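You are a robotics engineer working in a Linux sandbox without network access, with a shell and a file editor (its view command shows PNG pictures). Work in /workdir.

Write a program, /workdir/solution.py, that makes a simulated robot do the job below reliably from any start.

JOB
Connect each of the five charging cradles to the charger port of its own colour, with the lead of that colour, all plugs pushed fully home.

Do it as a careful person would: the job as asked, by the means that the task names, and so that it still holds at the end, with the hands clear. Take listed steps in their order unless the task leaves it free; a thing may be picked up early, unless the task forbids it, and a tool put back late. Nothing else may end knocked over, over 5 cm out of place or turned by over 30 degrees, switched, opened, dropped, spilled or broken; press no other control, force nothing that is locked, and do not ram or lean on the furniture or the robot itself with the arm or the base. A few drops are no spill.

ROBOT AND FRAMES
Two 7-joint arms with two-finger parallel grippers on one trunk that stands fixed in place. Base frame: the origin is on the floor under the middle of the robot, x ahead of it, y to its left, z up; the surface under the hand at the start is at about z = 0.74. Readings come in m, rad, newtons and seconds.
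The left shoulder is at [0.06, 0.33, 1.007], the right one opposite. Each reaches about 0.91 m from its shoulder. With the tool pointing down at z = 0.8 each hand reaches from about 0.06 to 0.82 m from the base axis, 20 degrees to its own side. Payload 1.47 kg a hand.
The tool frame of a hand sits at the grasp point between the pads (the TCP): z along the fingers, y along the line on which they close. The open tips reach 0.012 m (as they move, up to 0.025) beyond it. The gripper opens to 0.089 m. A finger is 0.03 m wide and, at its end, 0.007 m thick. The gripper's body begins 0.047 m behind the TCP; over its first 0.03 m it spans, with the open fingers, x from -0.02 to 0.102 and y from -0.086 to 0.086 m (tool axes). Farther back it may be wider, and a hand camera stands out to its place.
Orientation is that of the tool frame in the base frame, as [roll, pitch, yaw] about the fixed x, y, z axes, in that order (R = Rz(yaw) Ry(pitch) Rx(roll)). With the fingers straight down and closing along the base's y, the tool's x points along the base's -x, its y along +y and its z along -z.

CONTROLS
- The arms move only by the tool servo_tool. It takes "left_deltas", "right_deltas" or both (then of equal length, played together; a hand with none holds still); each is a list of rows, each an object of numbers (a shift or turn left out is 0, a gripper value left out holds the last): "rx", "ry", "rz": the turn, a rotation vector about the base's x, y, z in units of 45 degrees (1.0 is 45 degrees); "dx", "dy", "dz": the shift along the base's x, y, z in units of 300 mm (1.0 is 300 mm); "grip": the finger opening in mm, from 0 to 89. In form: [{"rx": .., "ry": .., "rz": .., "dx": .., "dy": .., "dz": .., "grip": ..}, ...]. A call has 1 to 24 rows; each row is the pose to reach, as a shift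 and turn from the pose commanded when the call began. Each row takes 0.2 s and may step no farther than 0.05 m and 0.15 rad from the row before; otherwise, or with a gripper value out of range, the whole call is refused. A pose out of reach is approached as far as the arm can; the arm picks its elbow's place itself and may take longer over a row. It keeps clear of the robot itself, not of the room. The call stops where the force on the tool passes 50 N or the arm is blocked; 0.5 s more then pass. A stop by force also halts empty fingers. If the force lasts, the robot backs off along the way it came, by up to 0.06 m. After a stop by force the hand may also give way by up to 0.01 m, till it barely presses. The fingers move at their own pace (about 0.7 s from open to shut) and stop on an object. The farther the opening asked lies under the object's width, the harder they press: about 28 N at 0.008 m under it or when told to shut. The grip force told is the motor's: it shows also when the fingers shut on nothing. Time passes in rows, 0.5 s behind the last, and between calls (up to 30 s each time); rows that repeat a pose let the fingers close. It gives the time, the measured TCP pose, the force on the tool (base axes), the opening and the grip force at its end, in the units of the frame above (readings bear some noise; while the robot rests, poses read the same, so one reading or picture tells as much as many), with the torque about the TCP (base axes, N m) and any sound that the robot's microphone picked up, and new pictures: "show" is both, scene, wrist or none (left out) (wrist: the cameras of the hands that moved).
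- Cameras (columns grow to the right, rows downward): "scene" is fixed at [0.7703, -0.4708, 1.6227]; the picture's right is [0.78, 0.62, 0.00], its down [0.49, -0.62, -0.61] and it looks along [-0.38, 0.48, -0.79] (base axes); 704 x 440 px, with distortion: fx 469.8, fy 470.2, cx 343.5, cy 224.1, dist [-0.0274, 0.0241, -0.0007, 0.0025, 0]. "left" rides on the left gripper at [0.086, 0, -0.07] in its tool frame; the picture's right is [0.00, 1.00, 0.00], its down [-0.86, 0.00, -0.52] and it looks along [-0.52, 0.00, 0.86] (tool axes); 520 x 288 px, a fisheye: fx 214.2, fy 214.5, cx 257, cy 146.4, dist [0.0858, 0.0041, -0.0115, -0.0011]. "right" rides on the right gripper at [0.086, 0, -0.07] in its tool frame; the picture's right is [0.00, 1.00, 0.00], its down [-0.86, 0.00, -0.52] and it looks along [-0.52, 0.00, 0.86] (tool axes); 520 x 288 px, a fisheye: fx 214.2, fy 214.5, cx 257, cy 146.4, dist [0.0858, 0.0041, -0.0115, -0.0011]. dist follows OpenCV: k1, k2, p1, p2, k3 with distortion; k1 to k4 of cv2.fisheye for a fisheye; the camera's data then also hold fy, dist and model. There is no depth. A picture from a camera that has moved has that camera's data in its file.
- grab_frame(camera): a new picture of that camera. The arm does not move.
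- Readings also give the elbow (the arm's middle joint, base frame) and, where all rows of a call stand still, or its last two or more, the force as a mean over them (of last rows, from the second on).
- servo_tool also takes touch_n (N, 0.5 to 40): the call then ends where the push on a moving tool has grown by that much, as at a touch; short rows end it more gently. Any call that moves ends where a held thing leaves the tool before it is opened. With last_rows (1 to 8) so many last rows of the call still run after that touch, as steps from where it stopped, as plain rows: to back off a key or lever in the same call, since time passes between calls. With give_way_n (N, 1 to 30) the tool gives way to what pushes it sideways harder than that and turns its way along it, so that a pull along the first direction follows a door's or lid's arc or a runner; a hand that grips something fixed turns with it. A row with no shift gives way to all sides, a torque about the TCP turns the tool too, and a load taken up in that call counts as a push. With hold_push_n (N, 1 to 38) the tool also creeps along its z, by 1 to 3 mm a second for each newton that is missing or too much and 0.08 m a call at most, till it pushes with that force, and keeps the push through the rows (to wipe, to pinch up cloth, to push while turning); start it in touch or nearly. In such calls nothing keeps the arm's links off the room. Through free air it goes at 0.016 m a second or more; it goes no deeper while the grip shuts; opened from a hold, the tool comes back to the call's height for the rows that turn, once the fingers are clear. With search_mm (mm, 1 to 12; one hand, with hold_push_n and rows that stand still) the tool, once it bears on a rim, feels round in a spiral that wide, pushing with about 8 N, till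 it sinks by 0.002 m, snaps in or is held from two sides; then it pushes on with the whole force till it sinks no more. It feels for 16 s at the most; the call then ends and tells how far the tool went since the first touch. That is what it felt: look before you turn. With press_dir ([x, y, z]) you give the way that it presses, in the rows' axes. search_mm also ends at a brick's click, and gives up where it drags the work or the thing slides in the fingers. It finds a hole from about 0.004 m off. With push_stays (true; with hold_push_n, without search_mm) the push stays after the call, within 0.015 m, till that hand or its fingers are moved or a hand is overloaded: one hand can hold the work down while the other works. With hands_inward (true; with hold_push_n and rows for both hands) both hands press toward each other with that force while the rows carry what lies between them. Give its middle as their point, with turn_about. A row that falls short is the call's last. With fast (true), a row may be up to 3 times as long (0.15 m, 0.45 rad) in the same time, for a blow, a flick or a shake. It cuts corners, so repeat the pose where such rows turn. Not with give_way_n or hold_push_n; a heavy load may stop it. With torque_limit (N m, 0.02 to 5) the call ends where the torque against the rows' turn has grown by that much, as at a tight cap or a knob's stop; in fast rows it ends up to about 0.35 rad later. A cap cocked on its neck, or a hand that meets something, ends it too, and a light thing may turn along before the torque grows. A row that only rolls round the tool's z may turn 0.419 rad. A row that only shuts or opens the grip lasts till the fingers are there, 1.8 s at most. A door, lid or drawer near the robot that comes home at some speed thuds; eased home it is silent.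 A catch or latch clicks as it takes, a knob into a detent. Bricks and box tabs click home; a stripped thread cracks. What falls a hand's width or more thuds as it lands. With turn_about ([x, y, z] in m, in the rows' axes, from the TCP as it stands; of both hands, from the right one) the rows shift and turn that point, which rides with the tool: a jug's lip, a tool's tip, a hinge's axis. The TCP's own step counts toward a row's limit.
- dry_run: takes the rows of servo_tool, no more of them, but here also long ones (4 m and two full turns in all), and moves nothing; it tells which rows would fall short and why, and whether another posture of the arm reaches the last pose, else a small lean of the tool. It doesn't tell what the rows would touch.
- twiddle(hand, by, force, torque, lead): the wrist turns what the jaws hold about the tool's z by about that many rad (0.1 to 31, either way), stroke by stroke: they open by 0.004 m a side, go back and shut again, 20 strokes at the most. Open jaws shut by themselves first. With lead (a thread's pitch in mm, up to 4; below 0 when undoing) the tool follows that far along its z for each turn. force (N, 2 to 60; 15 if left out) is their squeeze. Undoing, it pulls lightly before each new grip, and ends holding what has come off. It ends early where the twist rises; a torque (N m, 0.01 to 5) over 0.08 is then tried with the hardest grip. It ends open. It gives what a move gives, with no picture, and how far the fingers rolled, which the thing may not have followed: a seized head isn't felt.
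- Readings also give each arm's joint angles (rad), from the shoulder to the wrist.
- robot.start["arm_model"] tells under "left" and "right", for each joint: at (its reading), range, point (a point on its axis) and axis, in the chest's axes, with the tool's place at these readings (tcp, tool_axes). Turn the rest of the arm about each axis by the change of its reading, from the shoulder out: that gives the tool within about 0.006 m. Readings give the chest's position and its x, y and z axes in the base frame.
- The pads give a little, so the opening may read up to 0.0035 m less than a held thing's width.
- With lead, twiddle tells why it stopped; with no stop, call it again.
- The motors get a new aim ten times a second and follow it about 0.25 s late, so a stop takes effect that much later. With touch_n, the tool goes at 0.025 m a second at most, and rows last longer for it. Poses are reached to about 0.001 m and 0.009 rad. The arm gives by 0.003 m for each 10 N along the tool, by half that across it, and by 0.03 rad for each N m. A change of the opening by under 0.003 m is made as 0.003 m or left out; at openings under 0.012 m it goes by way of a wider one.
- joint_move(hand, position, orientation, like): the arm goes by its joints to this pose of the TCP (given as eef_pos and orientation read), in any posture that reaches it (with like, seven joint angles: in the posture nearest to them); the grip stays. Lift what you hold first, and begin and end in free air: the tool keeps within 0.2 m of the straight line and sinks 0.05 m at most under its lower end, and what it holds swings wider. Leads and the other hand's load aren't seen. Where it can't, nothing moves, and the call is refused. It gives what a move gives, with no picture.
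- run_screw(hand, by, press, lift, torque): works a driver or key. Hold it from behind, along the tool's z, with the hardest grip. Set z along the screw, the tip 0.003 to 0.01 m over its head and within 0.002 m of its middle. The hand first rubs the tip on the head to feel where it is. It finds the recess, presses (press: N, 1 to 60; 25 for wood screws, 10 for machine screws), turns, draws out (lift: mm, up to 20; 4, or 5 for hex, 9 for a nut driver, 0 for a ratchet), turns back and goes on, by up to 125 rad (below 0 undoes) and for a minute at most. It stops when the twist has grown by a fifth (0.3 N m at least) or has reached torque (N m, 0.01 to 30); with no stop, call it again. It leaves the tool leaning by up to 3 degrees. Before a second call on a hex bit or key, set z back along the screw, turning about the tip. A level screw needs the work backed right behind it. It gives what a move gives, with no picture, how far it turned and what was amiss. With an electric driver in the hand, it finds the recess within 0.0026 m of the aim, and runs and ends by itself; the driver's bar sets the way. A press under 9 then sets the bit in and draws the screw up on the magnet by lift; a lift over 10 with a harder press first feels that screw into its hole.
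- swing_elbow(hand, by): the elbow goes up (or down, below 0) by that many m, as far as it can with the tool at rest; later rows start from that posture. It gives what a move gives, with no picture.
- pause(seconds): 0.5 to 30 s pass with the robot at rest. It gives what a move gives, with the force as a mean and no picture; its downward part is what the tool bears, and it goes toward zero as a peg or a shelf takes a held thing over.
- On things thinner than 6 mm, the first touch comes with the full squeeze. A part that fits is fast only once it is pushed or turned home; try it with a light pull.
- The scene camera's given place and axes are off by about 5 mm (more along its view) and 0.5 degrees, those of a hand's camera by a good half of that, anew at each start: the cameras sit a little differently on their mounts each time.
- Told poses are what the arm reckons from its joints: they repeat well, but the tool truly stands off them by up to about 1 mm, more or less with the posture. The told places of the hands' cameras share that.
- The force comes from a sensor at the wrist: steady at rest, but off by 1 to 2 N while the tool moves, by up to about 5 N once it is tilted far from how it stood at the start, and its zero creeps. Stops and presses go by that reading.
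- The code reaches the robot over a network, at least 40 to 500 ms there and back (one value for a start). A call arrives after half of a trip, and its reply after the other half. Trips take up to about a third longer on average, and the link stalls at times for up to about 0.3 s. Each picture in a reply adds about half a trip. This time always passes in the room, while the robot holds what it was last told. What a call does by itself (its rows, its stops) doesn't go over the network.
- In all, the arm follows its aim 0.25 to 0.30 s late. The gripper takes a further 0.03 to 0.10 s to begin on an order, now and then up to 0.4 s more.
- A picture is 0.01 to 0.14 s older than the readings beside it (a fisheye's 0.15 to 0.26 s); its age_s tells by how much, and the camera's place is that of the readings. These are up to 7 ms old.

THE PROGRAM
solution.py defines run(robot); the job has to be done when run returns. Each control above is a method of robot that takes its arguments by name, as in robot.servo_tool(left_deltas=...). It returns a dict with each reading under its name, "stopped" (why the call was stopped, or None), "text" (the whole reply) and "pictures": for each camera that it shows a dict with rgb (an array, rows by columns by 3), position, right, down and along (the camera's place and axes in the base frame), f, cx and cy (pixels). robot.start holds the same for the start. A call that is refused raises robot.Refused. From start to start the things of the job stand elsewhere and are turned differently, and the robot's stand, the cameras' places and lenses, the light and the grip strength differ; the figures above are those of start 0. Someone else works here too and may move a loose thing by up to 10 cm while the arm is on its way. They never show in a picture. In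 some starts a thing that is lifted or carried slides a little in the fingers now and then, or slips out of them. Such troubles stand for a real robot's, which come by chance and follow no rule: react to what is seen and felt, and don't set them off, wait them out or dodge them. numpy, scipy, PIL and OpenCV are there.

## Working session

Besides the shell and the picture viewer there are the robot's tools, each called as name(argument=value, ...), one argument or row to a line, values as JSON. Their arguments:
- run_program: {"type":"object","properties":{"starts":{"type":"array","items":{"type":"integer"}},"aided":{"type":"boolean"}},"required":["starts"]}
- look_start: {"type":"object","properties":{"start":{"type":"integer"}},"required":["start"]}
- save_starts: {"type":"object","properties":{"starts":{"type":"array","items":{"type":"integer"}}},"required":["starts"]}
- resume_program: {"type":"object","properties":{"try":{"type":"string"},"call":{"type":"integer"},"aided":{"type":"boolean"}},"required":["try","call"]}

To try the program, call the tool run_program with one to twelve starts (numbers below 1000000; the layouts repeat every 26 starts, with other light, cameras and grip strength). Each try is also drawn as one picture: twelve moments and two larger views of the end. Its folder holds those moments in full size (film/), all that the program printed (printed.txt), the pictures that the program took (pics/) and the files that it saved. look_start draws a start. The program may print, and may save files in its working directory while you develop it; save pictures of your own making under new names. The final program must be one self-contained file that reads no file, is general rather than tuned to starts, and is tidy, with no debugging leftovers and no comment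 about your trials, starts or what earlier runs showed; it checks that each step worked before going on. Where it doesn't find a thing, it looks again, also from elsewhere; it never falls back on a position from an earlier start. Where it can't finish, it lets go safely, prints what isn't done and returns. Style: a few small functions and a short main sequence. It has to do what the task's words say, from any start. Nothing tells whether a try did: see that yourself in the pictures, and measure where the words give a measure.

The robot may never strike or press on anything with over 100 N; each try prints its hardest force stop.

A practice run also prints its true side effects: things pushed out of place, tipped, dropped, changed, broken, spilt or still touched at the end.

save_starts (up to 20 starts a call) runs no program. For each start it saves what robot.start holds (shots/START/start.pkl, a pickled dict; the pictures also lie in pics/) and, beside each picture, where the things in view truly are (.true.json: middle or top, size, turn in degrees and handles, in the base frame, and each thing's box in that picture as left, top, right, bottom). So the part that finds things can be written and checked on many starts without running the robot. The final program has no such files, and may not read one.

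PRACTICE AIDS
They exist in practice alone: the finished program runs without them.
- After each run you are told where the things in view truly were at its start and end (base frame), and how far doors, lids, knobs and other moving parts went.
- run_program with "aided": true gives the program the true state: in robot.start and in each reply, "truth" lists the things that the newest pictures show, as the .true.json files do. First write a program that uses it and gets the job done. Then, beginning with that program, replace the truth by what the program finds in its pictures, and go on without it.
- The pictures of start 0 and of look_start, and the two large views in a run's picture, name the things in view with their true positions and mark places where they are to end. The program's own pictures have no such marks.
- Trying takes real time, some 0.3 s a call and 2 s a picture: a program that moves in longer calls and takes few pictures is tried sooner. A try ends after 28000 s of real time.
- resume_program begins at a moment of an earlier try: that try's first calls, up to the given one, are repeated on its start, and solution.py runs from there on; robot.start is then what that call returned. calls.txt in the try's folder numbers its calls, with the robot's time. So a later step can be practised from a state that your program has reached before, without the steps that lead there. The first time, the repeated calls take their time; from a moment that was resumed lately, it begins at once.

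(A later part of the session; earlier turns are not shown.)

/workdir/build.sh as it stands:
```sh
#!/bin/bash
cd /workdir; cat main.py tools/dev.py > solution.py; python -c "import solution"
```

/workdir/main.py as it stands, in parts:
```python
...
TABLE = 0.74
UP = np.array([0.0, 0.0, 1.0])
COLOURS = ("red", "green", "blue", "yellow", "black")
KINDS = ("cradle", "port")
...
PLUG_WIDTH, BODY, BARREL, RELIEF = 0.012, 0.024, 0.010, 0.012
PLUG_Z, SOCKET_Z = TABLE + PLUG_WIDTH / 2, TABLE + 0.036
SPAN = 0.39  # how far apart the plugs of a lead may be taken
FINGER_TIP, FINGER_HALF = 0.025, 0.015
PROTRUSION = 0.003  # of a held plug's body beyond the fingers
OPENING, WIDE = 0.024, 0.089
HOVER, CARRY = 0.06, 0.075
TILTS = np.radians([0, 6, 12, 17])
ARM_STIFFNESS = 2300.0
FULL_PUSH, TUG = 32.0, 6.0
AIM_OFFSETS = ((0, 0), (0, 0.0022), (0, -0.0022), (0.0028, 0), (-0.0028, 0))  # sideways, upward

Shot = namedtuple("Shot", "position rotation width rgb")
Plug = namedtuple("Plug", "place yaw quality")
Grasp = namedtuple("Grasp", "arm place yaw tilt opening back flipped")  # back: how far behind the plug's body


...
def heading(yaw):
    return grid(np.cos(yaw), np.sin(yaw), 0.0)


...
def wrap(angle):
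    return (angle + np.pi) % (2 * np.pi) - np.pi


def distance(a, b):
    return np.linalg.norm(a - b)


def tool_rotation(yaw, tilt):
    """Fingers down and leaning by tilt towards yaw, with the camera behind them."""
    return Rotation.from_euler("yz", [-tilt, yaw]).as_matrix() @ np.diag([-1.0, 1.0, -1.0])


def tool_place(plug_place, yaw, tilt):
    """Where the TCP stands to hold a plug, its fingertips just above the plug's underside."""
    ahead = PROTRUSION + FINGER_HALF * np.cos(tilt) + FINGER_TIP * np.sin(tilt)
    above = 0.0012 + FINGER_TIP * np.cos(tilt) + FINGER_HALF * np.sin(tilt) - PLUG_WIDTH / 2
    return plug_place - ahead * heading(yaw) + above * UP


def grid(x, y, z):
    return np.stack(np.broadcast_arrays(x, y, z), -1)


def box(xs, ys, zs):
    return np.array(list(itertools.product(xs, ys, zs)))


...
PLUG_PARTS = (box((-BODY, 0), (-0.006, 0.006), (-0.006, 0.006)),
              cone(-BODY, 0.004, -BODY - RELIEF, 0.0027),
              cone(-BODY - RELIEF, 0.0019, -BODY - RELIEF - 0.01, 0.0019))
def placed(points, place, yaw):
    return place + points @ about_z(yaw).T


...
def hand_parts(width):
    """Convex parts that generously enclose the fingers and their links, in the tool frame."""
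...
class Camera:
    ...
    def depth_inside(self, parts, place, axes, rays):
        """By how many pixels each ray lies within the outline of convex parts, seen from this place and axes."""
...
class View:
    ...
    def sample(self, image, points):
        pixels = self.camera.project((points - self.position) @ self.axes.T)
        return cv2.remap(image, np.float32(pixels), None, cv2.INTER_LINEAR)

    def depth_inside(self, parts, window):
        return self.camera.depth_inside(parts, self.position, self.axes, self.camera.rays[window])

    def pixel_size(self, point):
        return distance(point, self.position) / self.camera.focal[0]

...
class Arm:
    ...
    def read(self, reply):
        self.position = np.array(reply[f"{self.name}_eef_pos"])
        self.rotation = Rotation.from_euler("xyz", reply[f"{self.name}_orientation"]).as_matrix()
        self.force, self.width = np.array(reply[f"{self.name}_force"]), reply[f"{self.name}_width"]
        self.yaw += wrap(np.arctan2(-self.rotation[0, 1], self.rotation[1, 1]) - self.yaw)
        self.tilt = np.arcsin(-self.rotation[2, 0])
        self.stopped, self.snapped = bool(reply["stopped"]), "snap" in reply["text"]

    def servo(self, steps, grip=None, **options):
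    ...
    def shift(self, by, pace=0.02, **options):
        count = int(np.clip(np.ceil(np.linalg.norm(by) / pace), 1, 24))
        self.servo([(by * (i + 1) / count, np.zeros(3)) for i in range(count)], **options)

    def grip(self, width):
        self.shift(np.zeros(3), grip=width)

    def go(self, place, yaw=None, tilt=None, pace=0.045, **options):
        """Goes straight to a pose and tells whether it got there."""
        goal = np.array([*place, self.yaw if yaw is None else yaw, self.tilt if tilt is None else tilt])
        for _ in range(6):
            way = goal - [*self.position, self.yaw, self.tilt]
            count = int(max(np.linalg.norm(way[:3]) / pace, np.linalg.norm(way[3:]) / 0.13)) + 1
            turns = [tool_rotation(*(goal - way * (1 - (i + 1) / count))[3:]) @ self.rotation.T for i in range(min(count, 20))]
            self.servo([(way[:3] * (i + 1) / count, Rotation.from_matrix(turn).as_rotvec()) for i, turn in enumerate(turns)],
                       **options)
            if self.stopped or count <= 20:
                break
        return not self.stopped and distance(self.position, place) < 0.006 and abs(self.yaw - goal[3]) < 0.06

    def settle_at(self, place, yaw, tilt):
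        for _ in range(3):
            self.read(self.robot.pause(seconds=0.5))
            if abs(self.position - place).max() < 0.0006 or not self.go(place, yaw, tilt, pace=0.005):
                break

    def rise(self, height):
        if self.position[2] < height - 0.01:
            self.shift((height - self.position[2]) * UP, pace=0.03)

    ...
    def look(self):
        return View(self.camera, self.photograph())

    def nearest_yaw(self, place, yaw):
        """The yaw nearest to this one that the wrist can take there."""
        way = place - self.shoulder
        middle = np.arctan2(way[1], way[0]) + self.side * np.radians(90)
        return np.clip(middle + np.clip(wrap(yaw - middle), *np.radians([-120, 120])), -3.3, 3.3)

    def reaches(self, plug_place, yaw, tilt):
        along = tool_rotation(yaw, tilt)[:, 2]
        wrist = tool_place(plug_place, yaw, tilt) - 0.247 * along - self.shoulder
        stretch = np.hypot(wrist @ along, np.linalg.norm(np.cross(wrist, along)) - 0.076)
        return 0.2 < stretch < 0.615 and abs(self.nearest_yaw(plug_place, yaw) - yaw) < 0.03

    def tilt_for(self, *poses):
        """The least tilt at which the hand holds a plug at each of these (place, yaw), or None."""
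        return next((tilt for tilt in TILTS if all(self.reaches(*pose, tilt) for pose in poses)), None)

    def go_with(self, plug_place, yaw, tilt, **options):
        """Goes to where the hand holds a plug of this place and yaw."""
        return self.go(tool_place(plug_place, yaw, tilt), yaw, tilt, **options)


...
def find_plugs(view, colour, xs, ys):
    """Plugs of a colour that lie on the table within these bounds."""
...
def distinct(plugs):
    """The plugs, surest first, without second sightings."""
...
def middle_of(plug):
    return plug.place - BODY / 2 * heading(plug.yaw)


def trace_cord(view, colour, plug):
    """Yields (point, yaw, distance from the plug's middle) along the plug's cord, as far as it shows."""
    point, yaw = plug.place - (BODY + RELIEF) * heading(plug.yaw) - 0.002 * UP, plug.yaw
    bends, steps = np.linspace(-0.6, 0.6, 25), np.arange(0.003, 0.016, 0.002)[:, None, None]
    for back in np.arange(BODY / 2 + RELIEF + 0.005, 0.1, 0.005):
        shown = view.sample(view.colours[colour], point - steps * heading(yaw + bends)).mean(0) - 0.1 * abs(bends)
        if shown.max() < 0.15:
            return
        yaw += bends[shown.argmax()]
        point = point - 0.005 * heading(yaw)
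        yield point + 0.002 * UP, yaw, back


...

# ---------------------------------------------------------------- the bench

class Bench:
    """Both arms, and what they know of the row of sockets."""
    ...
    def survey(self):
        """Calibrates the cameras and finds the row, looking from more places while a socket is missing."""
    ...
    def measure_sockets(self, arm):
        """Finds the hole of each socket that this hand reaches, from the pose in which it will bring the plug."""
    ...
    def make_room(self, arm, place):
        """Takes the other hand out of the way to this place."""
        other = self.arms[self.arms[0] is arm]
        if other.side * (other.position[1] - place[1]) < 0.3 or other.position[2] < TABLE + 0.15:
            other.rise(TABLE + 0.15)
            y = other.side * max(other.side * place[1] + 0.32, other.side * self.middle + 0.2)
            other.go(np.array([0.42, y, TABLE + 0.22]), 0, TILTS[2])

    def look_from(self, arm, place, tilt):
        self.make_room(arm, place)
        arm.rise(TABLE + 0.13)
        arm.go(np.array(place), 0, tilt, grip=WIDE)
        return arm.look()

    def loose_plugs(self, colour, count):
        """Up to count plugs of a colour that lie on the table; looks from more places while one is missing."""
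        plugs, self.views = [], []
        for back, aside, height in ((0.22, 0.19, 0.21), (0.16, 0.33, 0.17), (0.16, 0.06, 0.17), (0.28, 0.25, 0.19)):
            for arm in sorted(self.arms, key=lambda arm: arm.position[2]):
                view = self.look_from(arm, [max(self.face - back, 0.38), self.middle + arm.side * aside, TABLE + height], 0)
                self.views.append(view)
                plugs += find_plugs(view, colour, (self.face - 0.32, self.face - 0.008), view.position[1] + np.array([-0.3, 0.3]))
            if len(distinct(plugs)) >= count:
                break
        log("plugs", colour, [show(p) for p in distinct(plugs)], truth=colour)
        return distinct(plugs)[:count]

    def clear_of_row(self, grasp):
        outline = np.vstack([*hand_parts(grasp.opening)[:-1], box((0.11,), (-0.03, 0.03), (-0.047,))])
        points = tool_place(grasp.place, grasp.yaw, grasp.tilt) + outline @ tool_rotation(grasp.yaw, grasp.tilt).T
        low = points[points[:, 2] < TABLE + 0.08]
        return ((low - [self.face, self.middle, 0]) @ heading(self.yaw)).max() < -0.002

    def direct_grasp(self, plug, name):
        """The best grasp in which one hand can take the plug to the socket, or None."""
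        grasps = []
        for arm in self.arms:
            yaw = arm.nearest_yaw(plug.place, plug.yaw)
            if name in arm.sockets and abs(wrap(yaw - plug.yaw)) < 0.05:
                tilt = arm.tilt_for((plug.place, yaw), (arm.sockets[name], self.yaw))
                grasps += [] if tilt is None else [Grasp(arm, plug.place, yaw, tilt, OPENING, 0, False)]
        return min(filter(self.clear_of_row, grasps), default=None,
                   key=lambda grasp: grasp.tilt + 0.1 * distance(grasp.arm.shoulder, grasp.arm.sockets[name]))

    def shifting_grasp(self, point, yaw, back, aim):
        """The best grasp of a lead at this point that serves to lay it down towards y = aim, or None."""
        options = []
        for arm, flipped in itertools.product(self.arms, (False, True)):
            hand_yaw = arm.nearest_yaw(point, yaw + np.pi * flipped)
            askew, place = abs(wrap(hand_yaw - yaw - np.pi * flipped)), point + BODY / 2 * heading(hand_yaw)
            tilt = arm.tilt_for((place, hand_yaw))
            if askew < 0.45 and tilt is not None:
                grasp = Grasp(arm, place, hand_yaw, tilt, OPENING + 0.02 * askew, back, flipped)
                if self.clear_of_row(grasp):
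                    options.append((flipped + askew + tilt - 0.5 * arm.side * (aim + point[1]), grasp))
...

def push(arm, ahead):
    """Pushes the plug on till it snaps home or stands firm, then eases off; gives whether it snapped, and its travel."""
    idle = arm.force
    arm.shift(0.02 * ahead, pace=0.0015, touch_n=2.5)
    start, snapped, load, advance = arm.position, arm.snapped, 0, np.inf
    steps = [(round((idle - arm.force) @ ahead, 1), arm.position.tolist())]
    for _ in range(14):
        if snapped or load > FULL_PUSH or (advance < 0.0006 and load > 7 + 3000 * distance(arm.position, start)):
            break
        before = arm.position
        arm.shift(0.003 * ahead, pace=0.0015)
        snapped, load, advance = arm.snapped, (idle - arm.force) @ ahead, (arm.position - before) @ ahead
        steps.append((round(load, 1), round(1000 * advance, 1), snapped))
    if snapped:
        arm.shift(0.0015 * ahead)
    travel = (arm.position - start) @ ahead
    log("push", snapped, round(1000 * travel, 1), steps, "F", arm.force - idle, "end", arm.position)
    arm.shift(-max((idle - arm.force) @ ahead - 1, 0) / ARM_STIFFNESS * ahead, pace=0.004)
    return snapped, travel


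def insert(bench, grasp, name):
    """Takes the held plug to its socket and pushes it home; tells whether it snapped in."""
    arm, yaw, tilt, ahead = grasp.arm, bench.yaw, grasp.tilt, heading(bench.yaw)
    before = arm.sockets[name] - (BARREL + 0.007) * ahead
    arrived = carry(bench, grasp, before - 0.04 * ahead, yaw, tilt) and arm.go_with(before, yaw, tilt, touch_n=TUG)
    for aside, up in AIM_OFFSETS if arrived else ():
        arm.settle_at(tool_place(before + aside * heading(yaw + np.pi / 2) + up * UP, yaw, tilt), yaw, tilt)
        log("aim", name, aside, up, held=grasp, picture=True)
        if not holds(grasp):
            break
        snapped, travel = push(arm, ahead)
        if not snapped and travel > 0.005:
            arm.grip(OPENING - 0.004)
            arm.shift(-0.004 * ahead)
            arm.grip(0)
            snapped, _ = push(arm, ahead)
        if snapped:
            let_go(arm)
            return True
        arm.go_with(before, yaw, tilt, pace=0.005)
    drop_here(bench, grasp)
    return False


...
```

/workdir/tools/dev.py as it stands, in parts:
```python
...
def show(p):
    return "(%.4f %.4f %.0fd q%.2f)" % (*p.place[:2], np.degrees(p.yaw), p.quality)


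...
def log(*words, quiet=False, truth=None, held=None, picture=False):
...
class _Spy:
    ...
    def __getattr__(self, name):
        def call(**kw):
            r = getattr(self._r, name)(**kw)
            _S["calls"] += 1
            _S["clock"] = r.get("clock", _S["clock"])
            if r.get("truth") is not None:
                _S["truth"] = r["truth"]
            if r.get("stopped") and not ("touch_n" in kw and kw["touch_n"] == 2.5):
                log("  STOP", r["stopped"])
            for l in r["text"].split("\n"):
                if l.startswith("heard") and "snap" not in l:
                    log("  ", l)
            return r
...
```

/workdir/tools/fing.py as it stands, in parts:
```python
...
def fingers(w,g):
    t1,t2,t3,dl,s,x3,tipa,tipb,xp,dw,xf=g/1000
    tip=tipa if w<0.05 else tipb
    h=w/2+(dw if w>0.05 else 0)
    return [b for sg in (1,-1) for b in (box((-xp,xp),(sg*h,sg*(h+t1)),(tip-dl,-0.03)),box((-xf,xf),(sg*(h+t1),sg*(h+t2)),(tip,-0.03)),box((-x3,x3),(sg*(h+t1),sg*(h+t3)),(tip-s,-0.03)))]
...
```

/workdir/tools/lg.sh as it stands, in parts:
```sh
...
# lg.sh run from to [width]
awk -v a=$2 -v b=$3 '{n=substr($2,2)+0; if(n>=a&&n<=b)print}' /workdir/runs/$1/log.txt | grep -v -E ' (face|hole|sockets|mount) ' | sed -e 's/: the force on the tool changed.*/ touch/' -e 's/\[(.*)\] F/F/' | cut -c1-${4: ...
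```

```bash
cd /workdir && cp main.py tools/main_v1.py && python - <<'E'
s=open('main.py').read()

def rep(a,b,cnt=1):
    global s
    assert s.count(a)>=1,a
    s=s.replace(a,b,cnt)

rep('''OPENING, WIDE = 0.024, 0.089
''','''OPENING, WIDE = 0.024, 0.089
CORD = 0.004
''')
rep('''AIM_OFFSETS = ((0, 0), (0, 0.0022), (0, -0.0022), (0.0028, 0), (-0.0028, 0))  # sideways, upward
''','''AIM_OFFSETS = ((0, 0), (0, 0.0022), (0, -0.0022), (0.0028, 0), (-0.0028, 0), (0, 0.0044), (0, -0.0044))  # sideways, upward
''')
rep('''Grasp = namedtuple("Grasp", "arm place yaw tilt opening back flipped")  # back: how far behind the plug's body
''','''Grasp = namedtuple("Grasp", "arm place yaw tilt back flipped")  # back: how far behind the usual hold on the body
Tactic = namedtuple("Tactic", "back opening sweep")  # sweep: where the fingers land and pass, along the plug, before they close

PLAIN = Tactic(0, 0.022, (0,))
NARROW = Tactic(0, 0.017, (0,))
SWEEP_BACK = Tactic(0, 0.02, (0.038, -0.006, 0))
SWEEP_AHEAD = Tactic(0, 0.02, (-0.034, 0.018, 0))
BY_RELIEF = Tactic(0.024, 0.018, (0,))
BY_FRONT = Tactic(-0.021, 0.02, (0,))
TACTICS = (PLAIN, SWEEP_BACK, SWEEP_AHEAD, BY_RELIEF, BY_FRONT, NARROW)
''')
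rep('''    """Where the TCP stands to hold a plug, its fingertips just above the plug's underside."""
    ahead = PROTRUSION + FINGER_HALF * np.cos(tilt) + FINGER_TIP * np.sin(tilt)
    above = 0.0012 + FINGER_TIP * np.cos(tilt) + FINGER_HALF * np.sin(tilt) - PLUG_WIDTH / 2
''','''    """Where the TCP stands to hold a plug; upright fingertips stay high enough to pass over a cord beside it."""
    ahead = PROTRUSION + FINGER_HALF * np.cos(tilt) + FINGER_TIP * np.sin(tilt)
    clearance = np.interp(tilt, [0.1, 0.3], [CORD + 0.0003, 0.0012])
    above = clearance + FINGER_TIP * np.cos(tilt) + FINGER_HALF * np.sin(tilt) - PLUG_WIDTH / 2
''')
rep('''        self.stopped, self.snapped = bool(reply["stopped"]), "snap" in reply["text"]
''','''        self.snapped, self.fell_short = "snap" in reply["text"], "out of reach" in reply["text"]
        self.stopped = bool(reply["stopped"]) and not self.fell_short
        self.elbow = reply[f"{self.name}_elbow"]
''')
rep('''        """Goes straight to a pose and tells whether it got there."""
        goal = np.array([*place, self.yaw if yaw is None else yaw, self.tilt if tilt is None else tilt])
        for _ in range(6):
''','''        """Goes straight to a pose, raising the elbow if it falls short, and tells whether it got there."""
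        goal, swings = np.array([*place, self.yaw if yaw is None else yaw, self.tilt if tilt is None else tilt]), 0
        for _ in range(8):
''')
rep('''            if self.stopped or count <= 20:
                break
        return not self.stopped and distance''','''            if self.fell_short and (swings := swings + 1) <= 2:
                self.raise_elbow()
            elif self.stopped or self.fell_short or count <= 20:
                break
        return not self.stopped and distance''')
rep('''    def settle_at(self''','''    def raise_elbow(self):
        before = self.elbow
        self.read(self.robot.swing_elbow(hand=self.name, by=0.2))
        log("elbow", self.name, before, self.elbow)

    def settle_at(self''')
rep('''        middle = np.arctan2(way[1], way[0]) + self.side * np.radians(90)
        return np.clip(middle + np.clip(wrap(yaw - middle), *np.radians([-120, 120])), -3.3, 3.3)
''','''        middle = np.arctan2(way[1], way[0]) + self.side * np.radians(60)
        return middle + np.clip(wrap(yaw - middle), *np.radians([-105, 105]))
''')
i=s.index('def trace_cord'); j=s.index('# ---------------------------------------------------------------- the bench')
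s=s[:i]+'''def in_the_way(view, colour, plug, tactic):
    """The area of other leads that seem to cross the plug, or lie beside it, where the fingers would come down."""
    front = tactic.sweep[0] - tactic.back - PROTRUSION
    xs, half = (front - 2 * FINGER_HALF - 0.002, front + 0.002), tactic.opening / 2 + 0.008
    window, pixel = view.window(plug.place, 0.08), view.pixel_size(plug.place)
    shown = {name: view.colours[name][window] > (0.75 if name == "black" else 0.45) for name in COLOURS if name != colour}
    if "black" in shown:
        own = view.depth_inside([placed(part, plug.place, plug.yaw) for part in PLUG_PARTS], window) * pixel
        shown["black"] &= (own < -0.003) | (own > 0.002)
    on_top = placed(box((-BODY, 0), (-0.005, 0.005), (0.006, 0.007)), plug.place, plug.yaw)
    landing = placed(box(xs, (-half, half), (-0.002, 0.004)), plug.place, plug.yaw)
    return [np.sum(np.any(list(shown.values()), 0) & (view.depth_inside([room], window) > 0)) * pixel ** 2 for room in (on_top, landing)]


'''+s[j:]
i=s.index('    def loose_plugs'); 
s=s[:i]+'''    def loose_plugs(self, colour, count):
        """Up to count plugs of a colour that lie on the table; looks from more places while one is unsure."""
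        plugs, self.views = [], []
        for back, aside, height in ((0.22, 0.19, 0.21), (0.16, 0.33, 0.17), (0.16, 0.06, 0.17), (0.28, 0.25, 0.19)):
            for arm in sorted(self.arms, key=lambda arm: arm.position[2]):
                view = self.look_from(arm, [max(self.face - back, 0.38), self.middle + arm.side * aside, TABLE + height], 0)
                self.views.append(view)
                plugs += find_plugs(view, colour, (self.face - 0.32, self.face - 0.01), view.position[1] + np.array([-0.3, 0.3]))
            plugs = [plug for plug in distinct(plugs) if middle_of(plug)[0] < self.face - 0.008]
            if sum(plug.quality > 0.62 for plug in plugs) >= count:
                break
        log("plugs", colour, [show(p) for p in plugs], truth=colour)
        return plugs[:count]

    def clear_of_row(self, grasp, ahead=0.0):
        """Whether the hand stays clear of the cradles and the charger when it stands this far ahead of the grasp."""
        outline = np.vstack([*hand_parts(OPENING)[:-1], box((0.11,), (-0.03, 0.03), (-0.047,))])
        points = (tool_place(grasp.place + ahead * heading(grasp.yaw), grasp.yaw, grasp.tilt)
                  + outline @ tool_rotation(grasp.yaw, grasp.tilt).T)
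        return ((points[points[:, 2] < TABLE + 0.08] - [self.face, self.middle, 0]) @ heading(self.yaw)).max() < -0.002

    def direct_grasp(self, plug, name):
        """The best grasp in which one hand can take the plug to the socket, or None."""
        grasps = []
        for arm in self.arms:
            yaw = arm.nearest_yaw(plug.place, plug.yaw)
            if name in arm.sockets and abs(wrap(yaw - plug.yaw)) < 0.05:
                tilt = arm.tilt_for((plug.place, yaw), (arm.sockets[name], self.yaw))
                grasps += [] if tilt is None else [Grasp(arm, plug.place, yaw, tilt, 0, False)]
        return min(filter(self.clear_of_row, grasps), default=None,
                   key=lambda grasp: grasp.tilt + 0.1 * distance(grasp.arm.shoulder, grasp.arm.sockets[name]))

    def shifting_grasp(self, plug, back, aim):
        """The best grasp of the plug that serves to lay it down towards y = aim, or None."""
        options, point = [], middle_of(plug) - back * heading(plug.yaw)
        for arm, flipped in itertools.product(self.arms, (False, True)):
            yaw = arm.nearest_yaw(point, plug.yaw + np.pi * flipped)
            askew, place = abs(wrap(yaw - plug.yaw - np.pi * flipped)), point + (0.018 if flipped else BODY / 2) * heading(yaw)
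            tilt = arm.tilt_for((place, yaw))
            if askew < 0.2 and tilt is not None and self.clear_of_row(grasp := Grasp(arm, place, yaw, tilt, back, flipped)):
                options.append((flipped + askew + tilt - 0.5 * arm.side * (aim + point[1]), grasp))
        return min(options, key=lambda option: option[0], default=(0, None))[1]

    def bare_spot(self, grasp, move):
        """The grasp's (place, yaw) that lays its plug on bare table, from where a hand can take it to its socket."""
        xs, ys = self.face + np.arange(-0.32, -0.02, 0.002), np.arange(-0.6, 0.6, 0.002)
        plane = grid(xs[:, None], ys, TABLE + CORD / 2)
        taken = np.max([np.maximum(view.sample(np.max(list(view.colours.values()), 0), plane) > 0.3,
                                   2 * (view.sample(view.clear, plane) > 0.99) - 2.0) * (abs(ys - view.position[1]) < 0.3)
                        for view in self.views], 0)
        seen = np.any([(view.sample(view.clear, plane) > 0.99) & (abs(ys - view.position[1]) < 0.3) for view in self.views], 0)
        crowding = cv2.GaussianBlur(np.float32((taken > 0) | ~seen), (0, 0), 10)
        away = np.linalg.norm(plane - move.other_end, axis=2)
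        costs = 3 * crowding + abs(ys - move.aim) + 0.7 * abs(xs[:, None] - self.face + 0.19) + 2 * np.maximum(away - 0.35, 0)
        spots, costs = plane[28:-30:3, ::4].reshape(-1, 3), costs[28:-30:3, ::4].ravel()
        for spot in spots[np.argsort(costs)]:
            yaw = np.clip(2.5 * (spot[1] - move.other_end[1]), -0.6, 0.6)
            middle = np.array([*spot[:2], PLUG_Z])
            takers = [self.direct_grasp(Plug(middle + [0.025, y, 0], yaw, 1), move.name) for y in (-0.02, 0.02)]
            point = middle - grasp.back * heading(yaw)
            hand_yaw = grasp.arm.nearest_yaw(point, yaw + np.pi * grasp.flipped)
            place = point + BODY / 2 * heading(hand_yaw)
            if all(takers) and grasp.arm.reaches(place, hand_yaw, grasp.tilt):
                return place, hand_yaw
        return None


# ---------------------------------------------------------------- handling a plug

def next_move(bench, colour):
    """What to do next for this lead, or None if no plug of it is wanted or found.

    The lead keeps its U without a twist: the plug that lies on the side it has to travel to goes first.
    """
    sockets = {name: point for name, point in bench.sockets.items() if name[0] == colour}
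    empty = [name for name in sockets if name not in bench.filled]
    plugs = bench.loose_plugs(colour, len(empty)) if empty else []
    if not plugs:
        return None
    if len(plugs) == 1:
        name = min(empty, key=lambda name: distance(sockets[name], plugs[0].place))
        other_end = next((point for other, point in sockets.items() if other not in empty), plugs[0].place)
        return Move(plugs[0], name, (sockets[name][1] + other_end[1]) / 2, other_end, True)
    way = np.sign(sum(point[1] for point in sockets.values()) - sum(plug.place[1] for plug in plugs)) or 1
    last, first = sorted(plugs, key=lambda plug: way * plug.place[1])
    near, far = sorted(empty, key=lambda name: way * sockets[name][1])
    slack = distance(sockets[far], last.place) < SPAN
    if not slack and way * (first.place[1] - sockets[near][1]) > -0.05:
        return Move(last, near, sockets[near][1] - way * 0.1, first.place, True)
    return Move(first, far, sockets[near][1] + way * 0.04, last.place, slack)


def hover(bench, grasp, opening=OPENING):
    bench.make_room(grasp.arm, grasp.place)
    grasp.arm.rise(TABLE + 0.085)
    return grasp.arm.go_with(grasp.place + HOVER * UP, grasp.yaw, grasp.tilt, grip=opening)


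def inspect(bench, move):
    """Looks at the plug from just above it, following it if it lies elsewhere; gives (view, plug) or None."""
    plug = move.plug
    for _ in range(3):
        grasp = (move.slack and bench.direct_grasp(plug, move.name) or bench.shifting_grasp(plug, 0, move.aim)
                 or bench.shifting_grasp(Plug(plug.place - [0.04, 0, 0], 0, 0), 0, move.aim))
        if grasp is None:
            return None
        hover(bench, grasp)
        view, middle = grasp.arm.look(), middle_of(plug)
        found = find_plugs(view, move.name[0], (middle[0] - 0.04, min(middle[0] + 0.04, bench.face - 0.006)),
                           middle[1] + np.array([-0.04, 0.04]))
        log("inspect", grasp.arm.name, [show(p) for p in found], truth=move.name[0])
        if not found:
            return None
        guess, plug = plug, min(found, key=lambda seen: distance(middle_of(seen), middle))
        if distance(plug.place, guess.place) < 0.008 and abs(wrap(plug.yaw - guess.yaw)) < 0.25:
            return view, plug
    return None


def choose_grasp(bench, move, view, plug, failures):
    """The most promising (tactic, grasp, whether it goes straight home) that hasn't failed too often, or None."""
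    options = []
    for rank, tactic in enumerate(TACTICS):
        direct = bench.direct_grasp(plug, move.name) if move.slack and not tactic.back else None
        grasp = direct or bench.shifting_grasp(plug, tactic.back, move.aim)
        if grasp and all(bench.clear_of_row(grasp, -ahead if grasp.flipped else ahead) for ahead in tactic.sweep):
            on_top, beside = in_the_way(view, move.name[0], plug, tactic)
            doubt = 0.3 * rank + (beside / 1e-4 if on_top > 8e-6 else 0) + 3 * (on_top > 8e-6 and tactic in (PLAIN, NARROW))
            log("tactic", rank, round(on_top * 1e6), round(beside * 1e6), quiet=True)
            options.append((doubt + 5 * failures.count(tactic), (tactic, grasp, bool(direct))))
    return min(options, key=lambda option: option[0], default=(0, None))[1]


def holds(grasp):
    return abs(grasp.arm.width - PLUG_WIDTH) < 0.0016 or grasp.back > 0 and 0.004 < grasp.arm.width < PLUG_WIDTH


def let_go(arm):
    arm.grip(OPENING)
    arm.shift(HOVER * UP)


def pick(bench, grasp, tactic):
    """Closes the fingers on the plug; gives by how much they stand higher on it than planned, or None if they miss it."""
    arm, goal = grasp.arm, tool_place(grasp.place, grasp.yaw, grasp.tilt)
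    way = [goal + ahead * heading(grasp.yaw + np.pi * grasp.flipped) for ahead in tactic.sweep]
    if not hover(bench, grasp._replace(place=grasp.place + way[0] - goal), tactic.opening):
        return None
    if arm.go(way[0] + 0.012 * UP, grasp.yaw, grasp.tilt, touch_n=4):
        arm.settle_at(way[0] + 0.012 * UP, grasp.yaw, grasp.tilt)
        arm.shift((goal[2] - arm.position[2]) * UP, pace=0.003, touch_n=4)
    if arm.stopped:
        arm.shift(0.001 * UP)
    high = arm.position[2] - goal[2]
    if high < CORD and all(arm.go(point + high * UP, grasp.yaw, grasp.tilt, pace=0.005, touch_n=4) for point in way[1:]):
        arm.grip(0)
    log("pick", TACTICS.index(tactic), arm.name, "tilt", np.degrees(grasp.tilt).round(), "yaw", np.degrees(grasp.yaw).round(), "flip", grasp.flipped,
        "off", (1000 * (arm.position - goal)).round(1), "w", arm.width, "F", arm.force, held=grasp)
    if holds(grasp):
        return arm.position[2] - goal[2]
    let_go(arm)
    return None


def carry(bench, grasp, place, yaw):
    """Takes the held plug over the leads to above this pose; stops where its cord tugs or it leaves the fingers."""
    arm = grasp.arm
    if grasp.back:
        away = np.sign(grasp.back) * heading(grasp.yaw + np.pi * (not grasp.flipped))
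        arm.shift(0.006 * UP + (0.045 if grasp.back > 0 else 0) * away, touch_n=TUG)
    bench.make_room(arm, place)
    goal = tool_place(np.array([*place[:2], PLUG_Z + CARRY]), yaw, grasp.tilt)
    lifted = np.array([min(arm.position[0], bench.face - 0.08), arm.position[1], goal[2]])
    arrived = arm.go(lifted, touch_n=TUG) and arm.go(goal, yaw, grasp.tilt, touch_n=TUG)
    log("carry", arrived, arm.position, "w", arm.width, "F", arm.force, held=grasp)
    return arrived and holds(grasp)


def lay_down(bench, grasp):
    """Lays the held plug on the table below the hand, or a little farther from the row, and lets go."""
    arm = grasp.arm
    x, y, _ = arm.position - tool_place(np.zeros(3), arm.yaw, arm.tilt)
    if holds(grasp):
        arm.go_with(np.array([min(x, bench.face - 0.06), y, PLUG_Z + 0.0005]), arm.yaw, arm.tilt, pace=0.01, touch_n=3)
    log("lay", arm.position, "w", arm.width, "F", arm.force, held=grasp)
    let_go(arm)


def shift_plug(bench, grasp, move):
    """Takes the held plug to a bare place from which it can be taken home."""
    pose = bench.bare_spot(grasp, move)
    log("spot", pose)
    arrived = pose is not None and carry(bench, grasp, *pose)
    lay_down(bench, grasp)
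    return arrived


'''+s[s.index('def push(arm'):s.index('def insert(bench')]+'''def insert(bench, grasp, name, high):
    """Takes the held plug to its socket and pushes it home; tells whether it snapped in."""
    arm, yaw, tilt, ahead = grasp.arm, bench.yaw, grasp.tilt, heading(bench.yaw)
    before = arm.sockets[name] - (BARREL + 0.007) * ahead + high * UP
    arrived = carry(bench, grasp, before - 0.04 * ahead, yaw) and arm.go_with(before, yaw, tilt, touch_n=TUG)
    for aside, up in AIM_OFFSETS if arrived else ():
        arm.settle_at(tool_place(before + aside * heading(yaw + np.pi / 2) + up * UP, yaw, tilt), yaw, tilt)
        log("aim", name, aside, up, held=grasp, picture=True)
        if not holds(grasp):
            break
        snapped, travel = push(arm, ahead)
        if not snapped and travel > 0.005:
            arm.grip(OPENING - 0.004)
            arm.shift(-0.004 * ahead)
            arm.grip(0)
            snapped, _ = push(arm, ahead)
        if snapped:
            let_go(arm)
            bench.filled.add(name)
            return True
        arm.go_with(before, yaw, tilt, pace=0.005)
    return False


def advance(bench, move, failures):
    """Takes one plug home, or to a better place; tells whether that worked and notes a tactic that failed."""
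    seen = inspect(bench, move)
    choice = seen and choose_grasp(bench, move, *seen, failures)
    if not choice:
        return False
    tactic, grasp, direct = choice
    high = pick(bench, grasp, tactic)
    if high is None:
        failures.append(tactic)
        return False
    failures.clear()
    if direct and insert(bench, grasp, move.name, high):
        return True
    return shift_plug(bench, grasp, move._replace(aim=grasp.arm.position[1]) if direct else move) and not direct


def connect(bench, colour, failures):
    """Plugs in both ends of one lead; leaves it for later after a few setbacks."""
    setbacks = 0
    for _ in range(8):
        move = next_move(bench, colour)
        if move is None:
            return
        log("MOVE", move.name, show(move.plug), round(move.aim, 3), move.slack)
        setbacks += not advance(bench, move, failures)
        if setbacks == 4:
            return


def run(robot):
    bench = Bench(robot)
    bench.survey()
    for arm in bench.arms:
        bench.measure_sockets(arm)
    failures = {colour: [] for colour in COLOURS}
    for colour in ("black", "green", "red", "yellow", "blue") * 2:
        connect(bench, colour, failures[colour])
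    for arm in bench.arms:
        for aside in (0.3, 0.2, 0.06):
            bench.look_from(arm, [bench.face - 0.055, bench.middle + arm.side * aside, TABLE + 0.17], 0.1)
    for arm in bench.arms:
        bench.look_from(arm, [0.42, 0.25 * arm.side, 1.0], 0)
    for name in itertools.product(COLOURS, KINDS):
        if name not in bench.filled:
            print("not done: the %s %s is not plugged in" % name)
'''
rep('''Tactic = namedtuple(''','''Move = namedtuple("Move", "plug name aim other_end slack")  # aim: the y to shift it to; slack: whether the cord lets it go home
Tactic = namedtuple(''')
rep('''        taken = np.max([np.maximum(view.sample(np.max(list(view.colours.values()), 0), plane) > 0.3,
                                   2 * (view.sample(view.clear, plane) > 0.99) - 2.0) * (abs(ys - view.position[1]) < 0.3)
                        for view in self.views], 0)
        seen = np.any([(view.sample(view.clear, plane) > 0.99) & (abs(ys - view.position[1]) < 0.3) for view in self.views], 0)
        crowding = cv2.GaussianBlur(np.float32((taken > 0) | ~seen), (0, 0), 10)
''','''        taken, seen = np.any([[view.sample(image, plane) * (abs(ys - view.position[1]) < 0.3) > level
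                               for image, level in ((np.max(list(view.colours.values()), 0), 0.3), (view.clear, 0.99))]
                              for view in self.views], 0)
        crowding = cv2.GaussianBlur(np.float32(taken | ~seen), (0, 0), 10)
''')
open('main.py','w').write(s)

d=open('tools/dev.py').read()
d=d.replace('''                if l.startswith("heard") and "snap" not in l:''','''                if l.startswith("heard") and "snap" not in l or "out of reach" in l:''')
open('tools/dev.py','w').write(d)
E
./build.sh && python -m pyflakes main.py 2>/dev/null | head; wc -l main.py
cat > tools/res.py <<'E'
import sys,glob,re
# res.py runprefix : one line of events per try
for d in sorted(glob.glob(f'/workdir/runs/{sys.argv[1]}*'),key=lambda d:int(d.split('start')[-1])):
    out=[]; L=open(d+'/log.txt').read().split('\n')
    for l in L:
        w=l.split()
        if len(w)<3: 
            continue
        k=w[2]
        if k=='MOVE': out.append(' '+re.sub(r"[(',)]",'',w[3])[:3].replace('bla','k').replace('gre','g').replace('red','r').replace('yel','y').replace('blu','b')+w[4][1].upper()+w[1]+':')
        elif k=='inspect': out.append('i' if w[4].strip()!='[]' else 'i0')
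        elif k=='pick':
            wd=float(w[w.index('w')+1]); out.append('p%s%s'%(w[3],'' if abs(wd-.012)<.0016 else '(w%.0f)'%(wd*1000)))
        elif k=='carry' and w[3]=='False': out.append('!c')
        elif k=='lay': out.append('L')
        elif k=='push': out.append('S' if w[3]=='True' else 'x')
        elif k=='elbow': out.append('e')
        elif k=='Traceback': out.append('TRACE')
        elif k=='heard:' or k=='heard': out.append('<'+w[-1][:6]+'>')
        elif k=='CHECK': out.append(' '+' '.join(w[2:]))
    print(d.split('/')[-1],open(d+'/printed.txt').read().strip().replace('\n','; ')[-150:],'|',''.join(out))
E
```

```text
796 main.py
```

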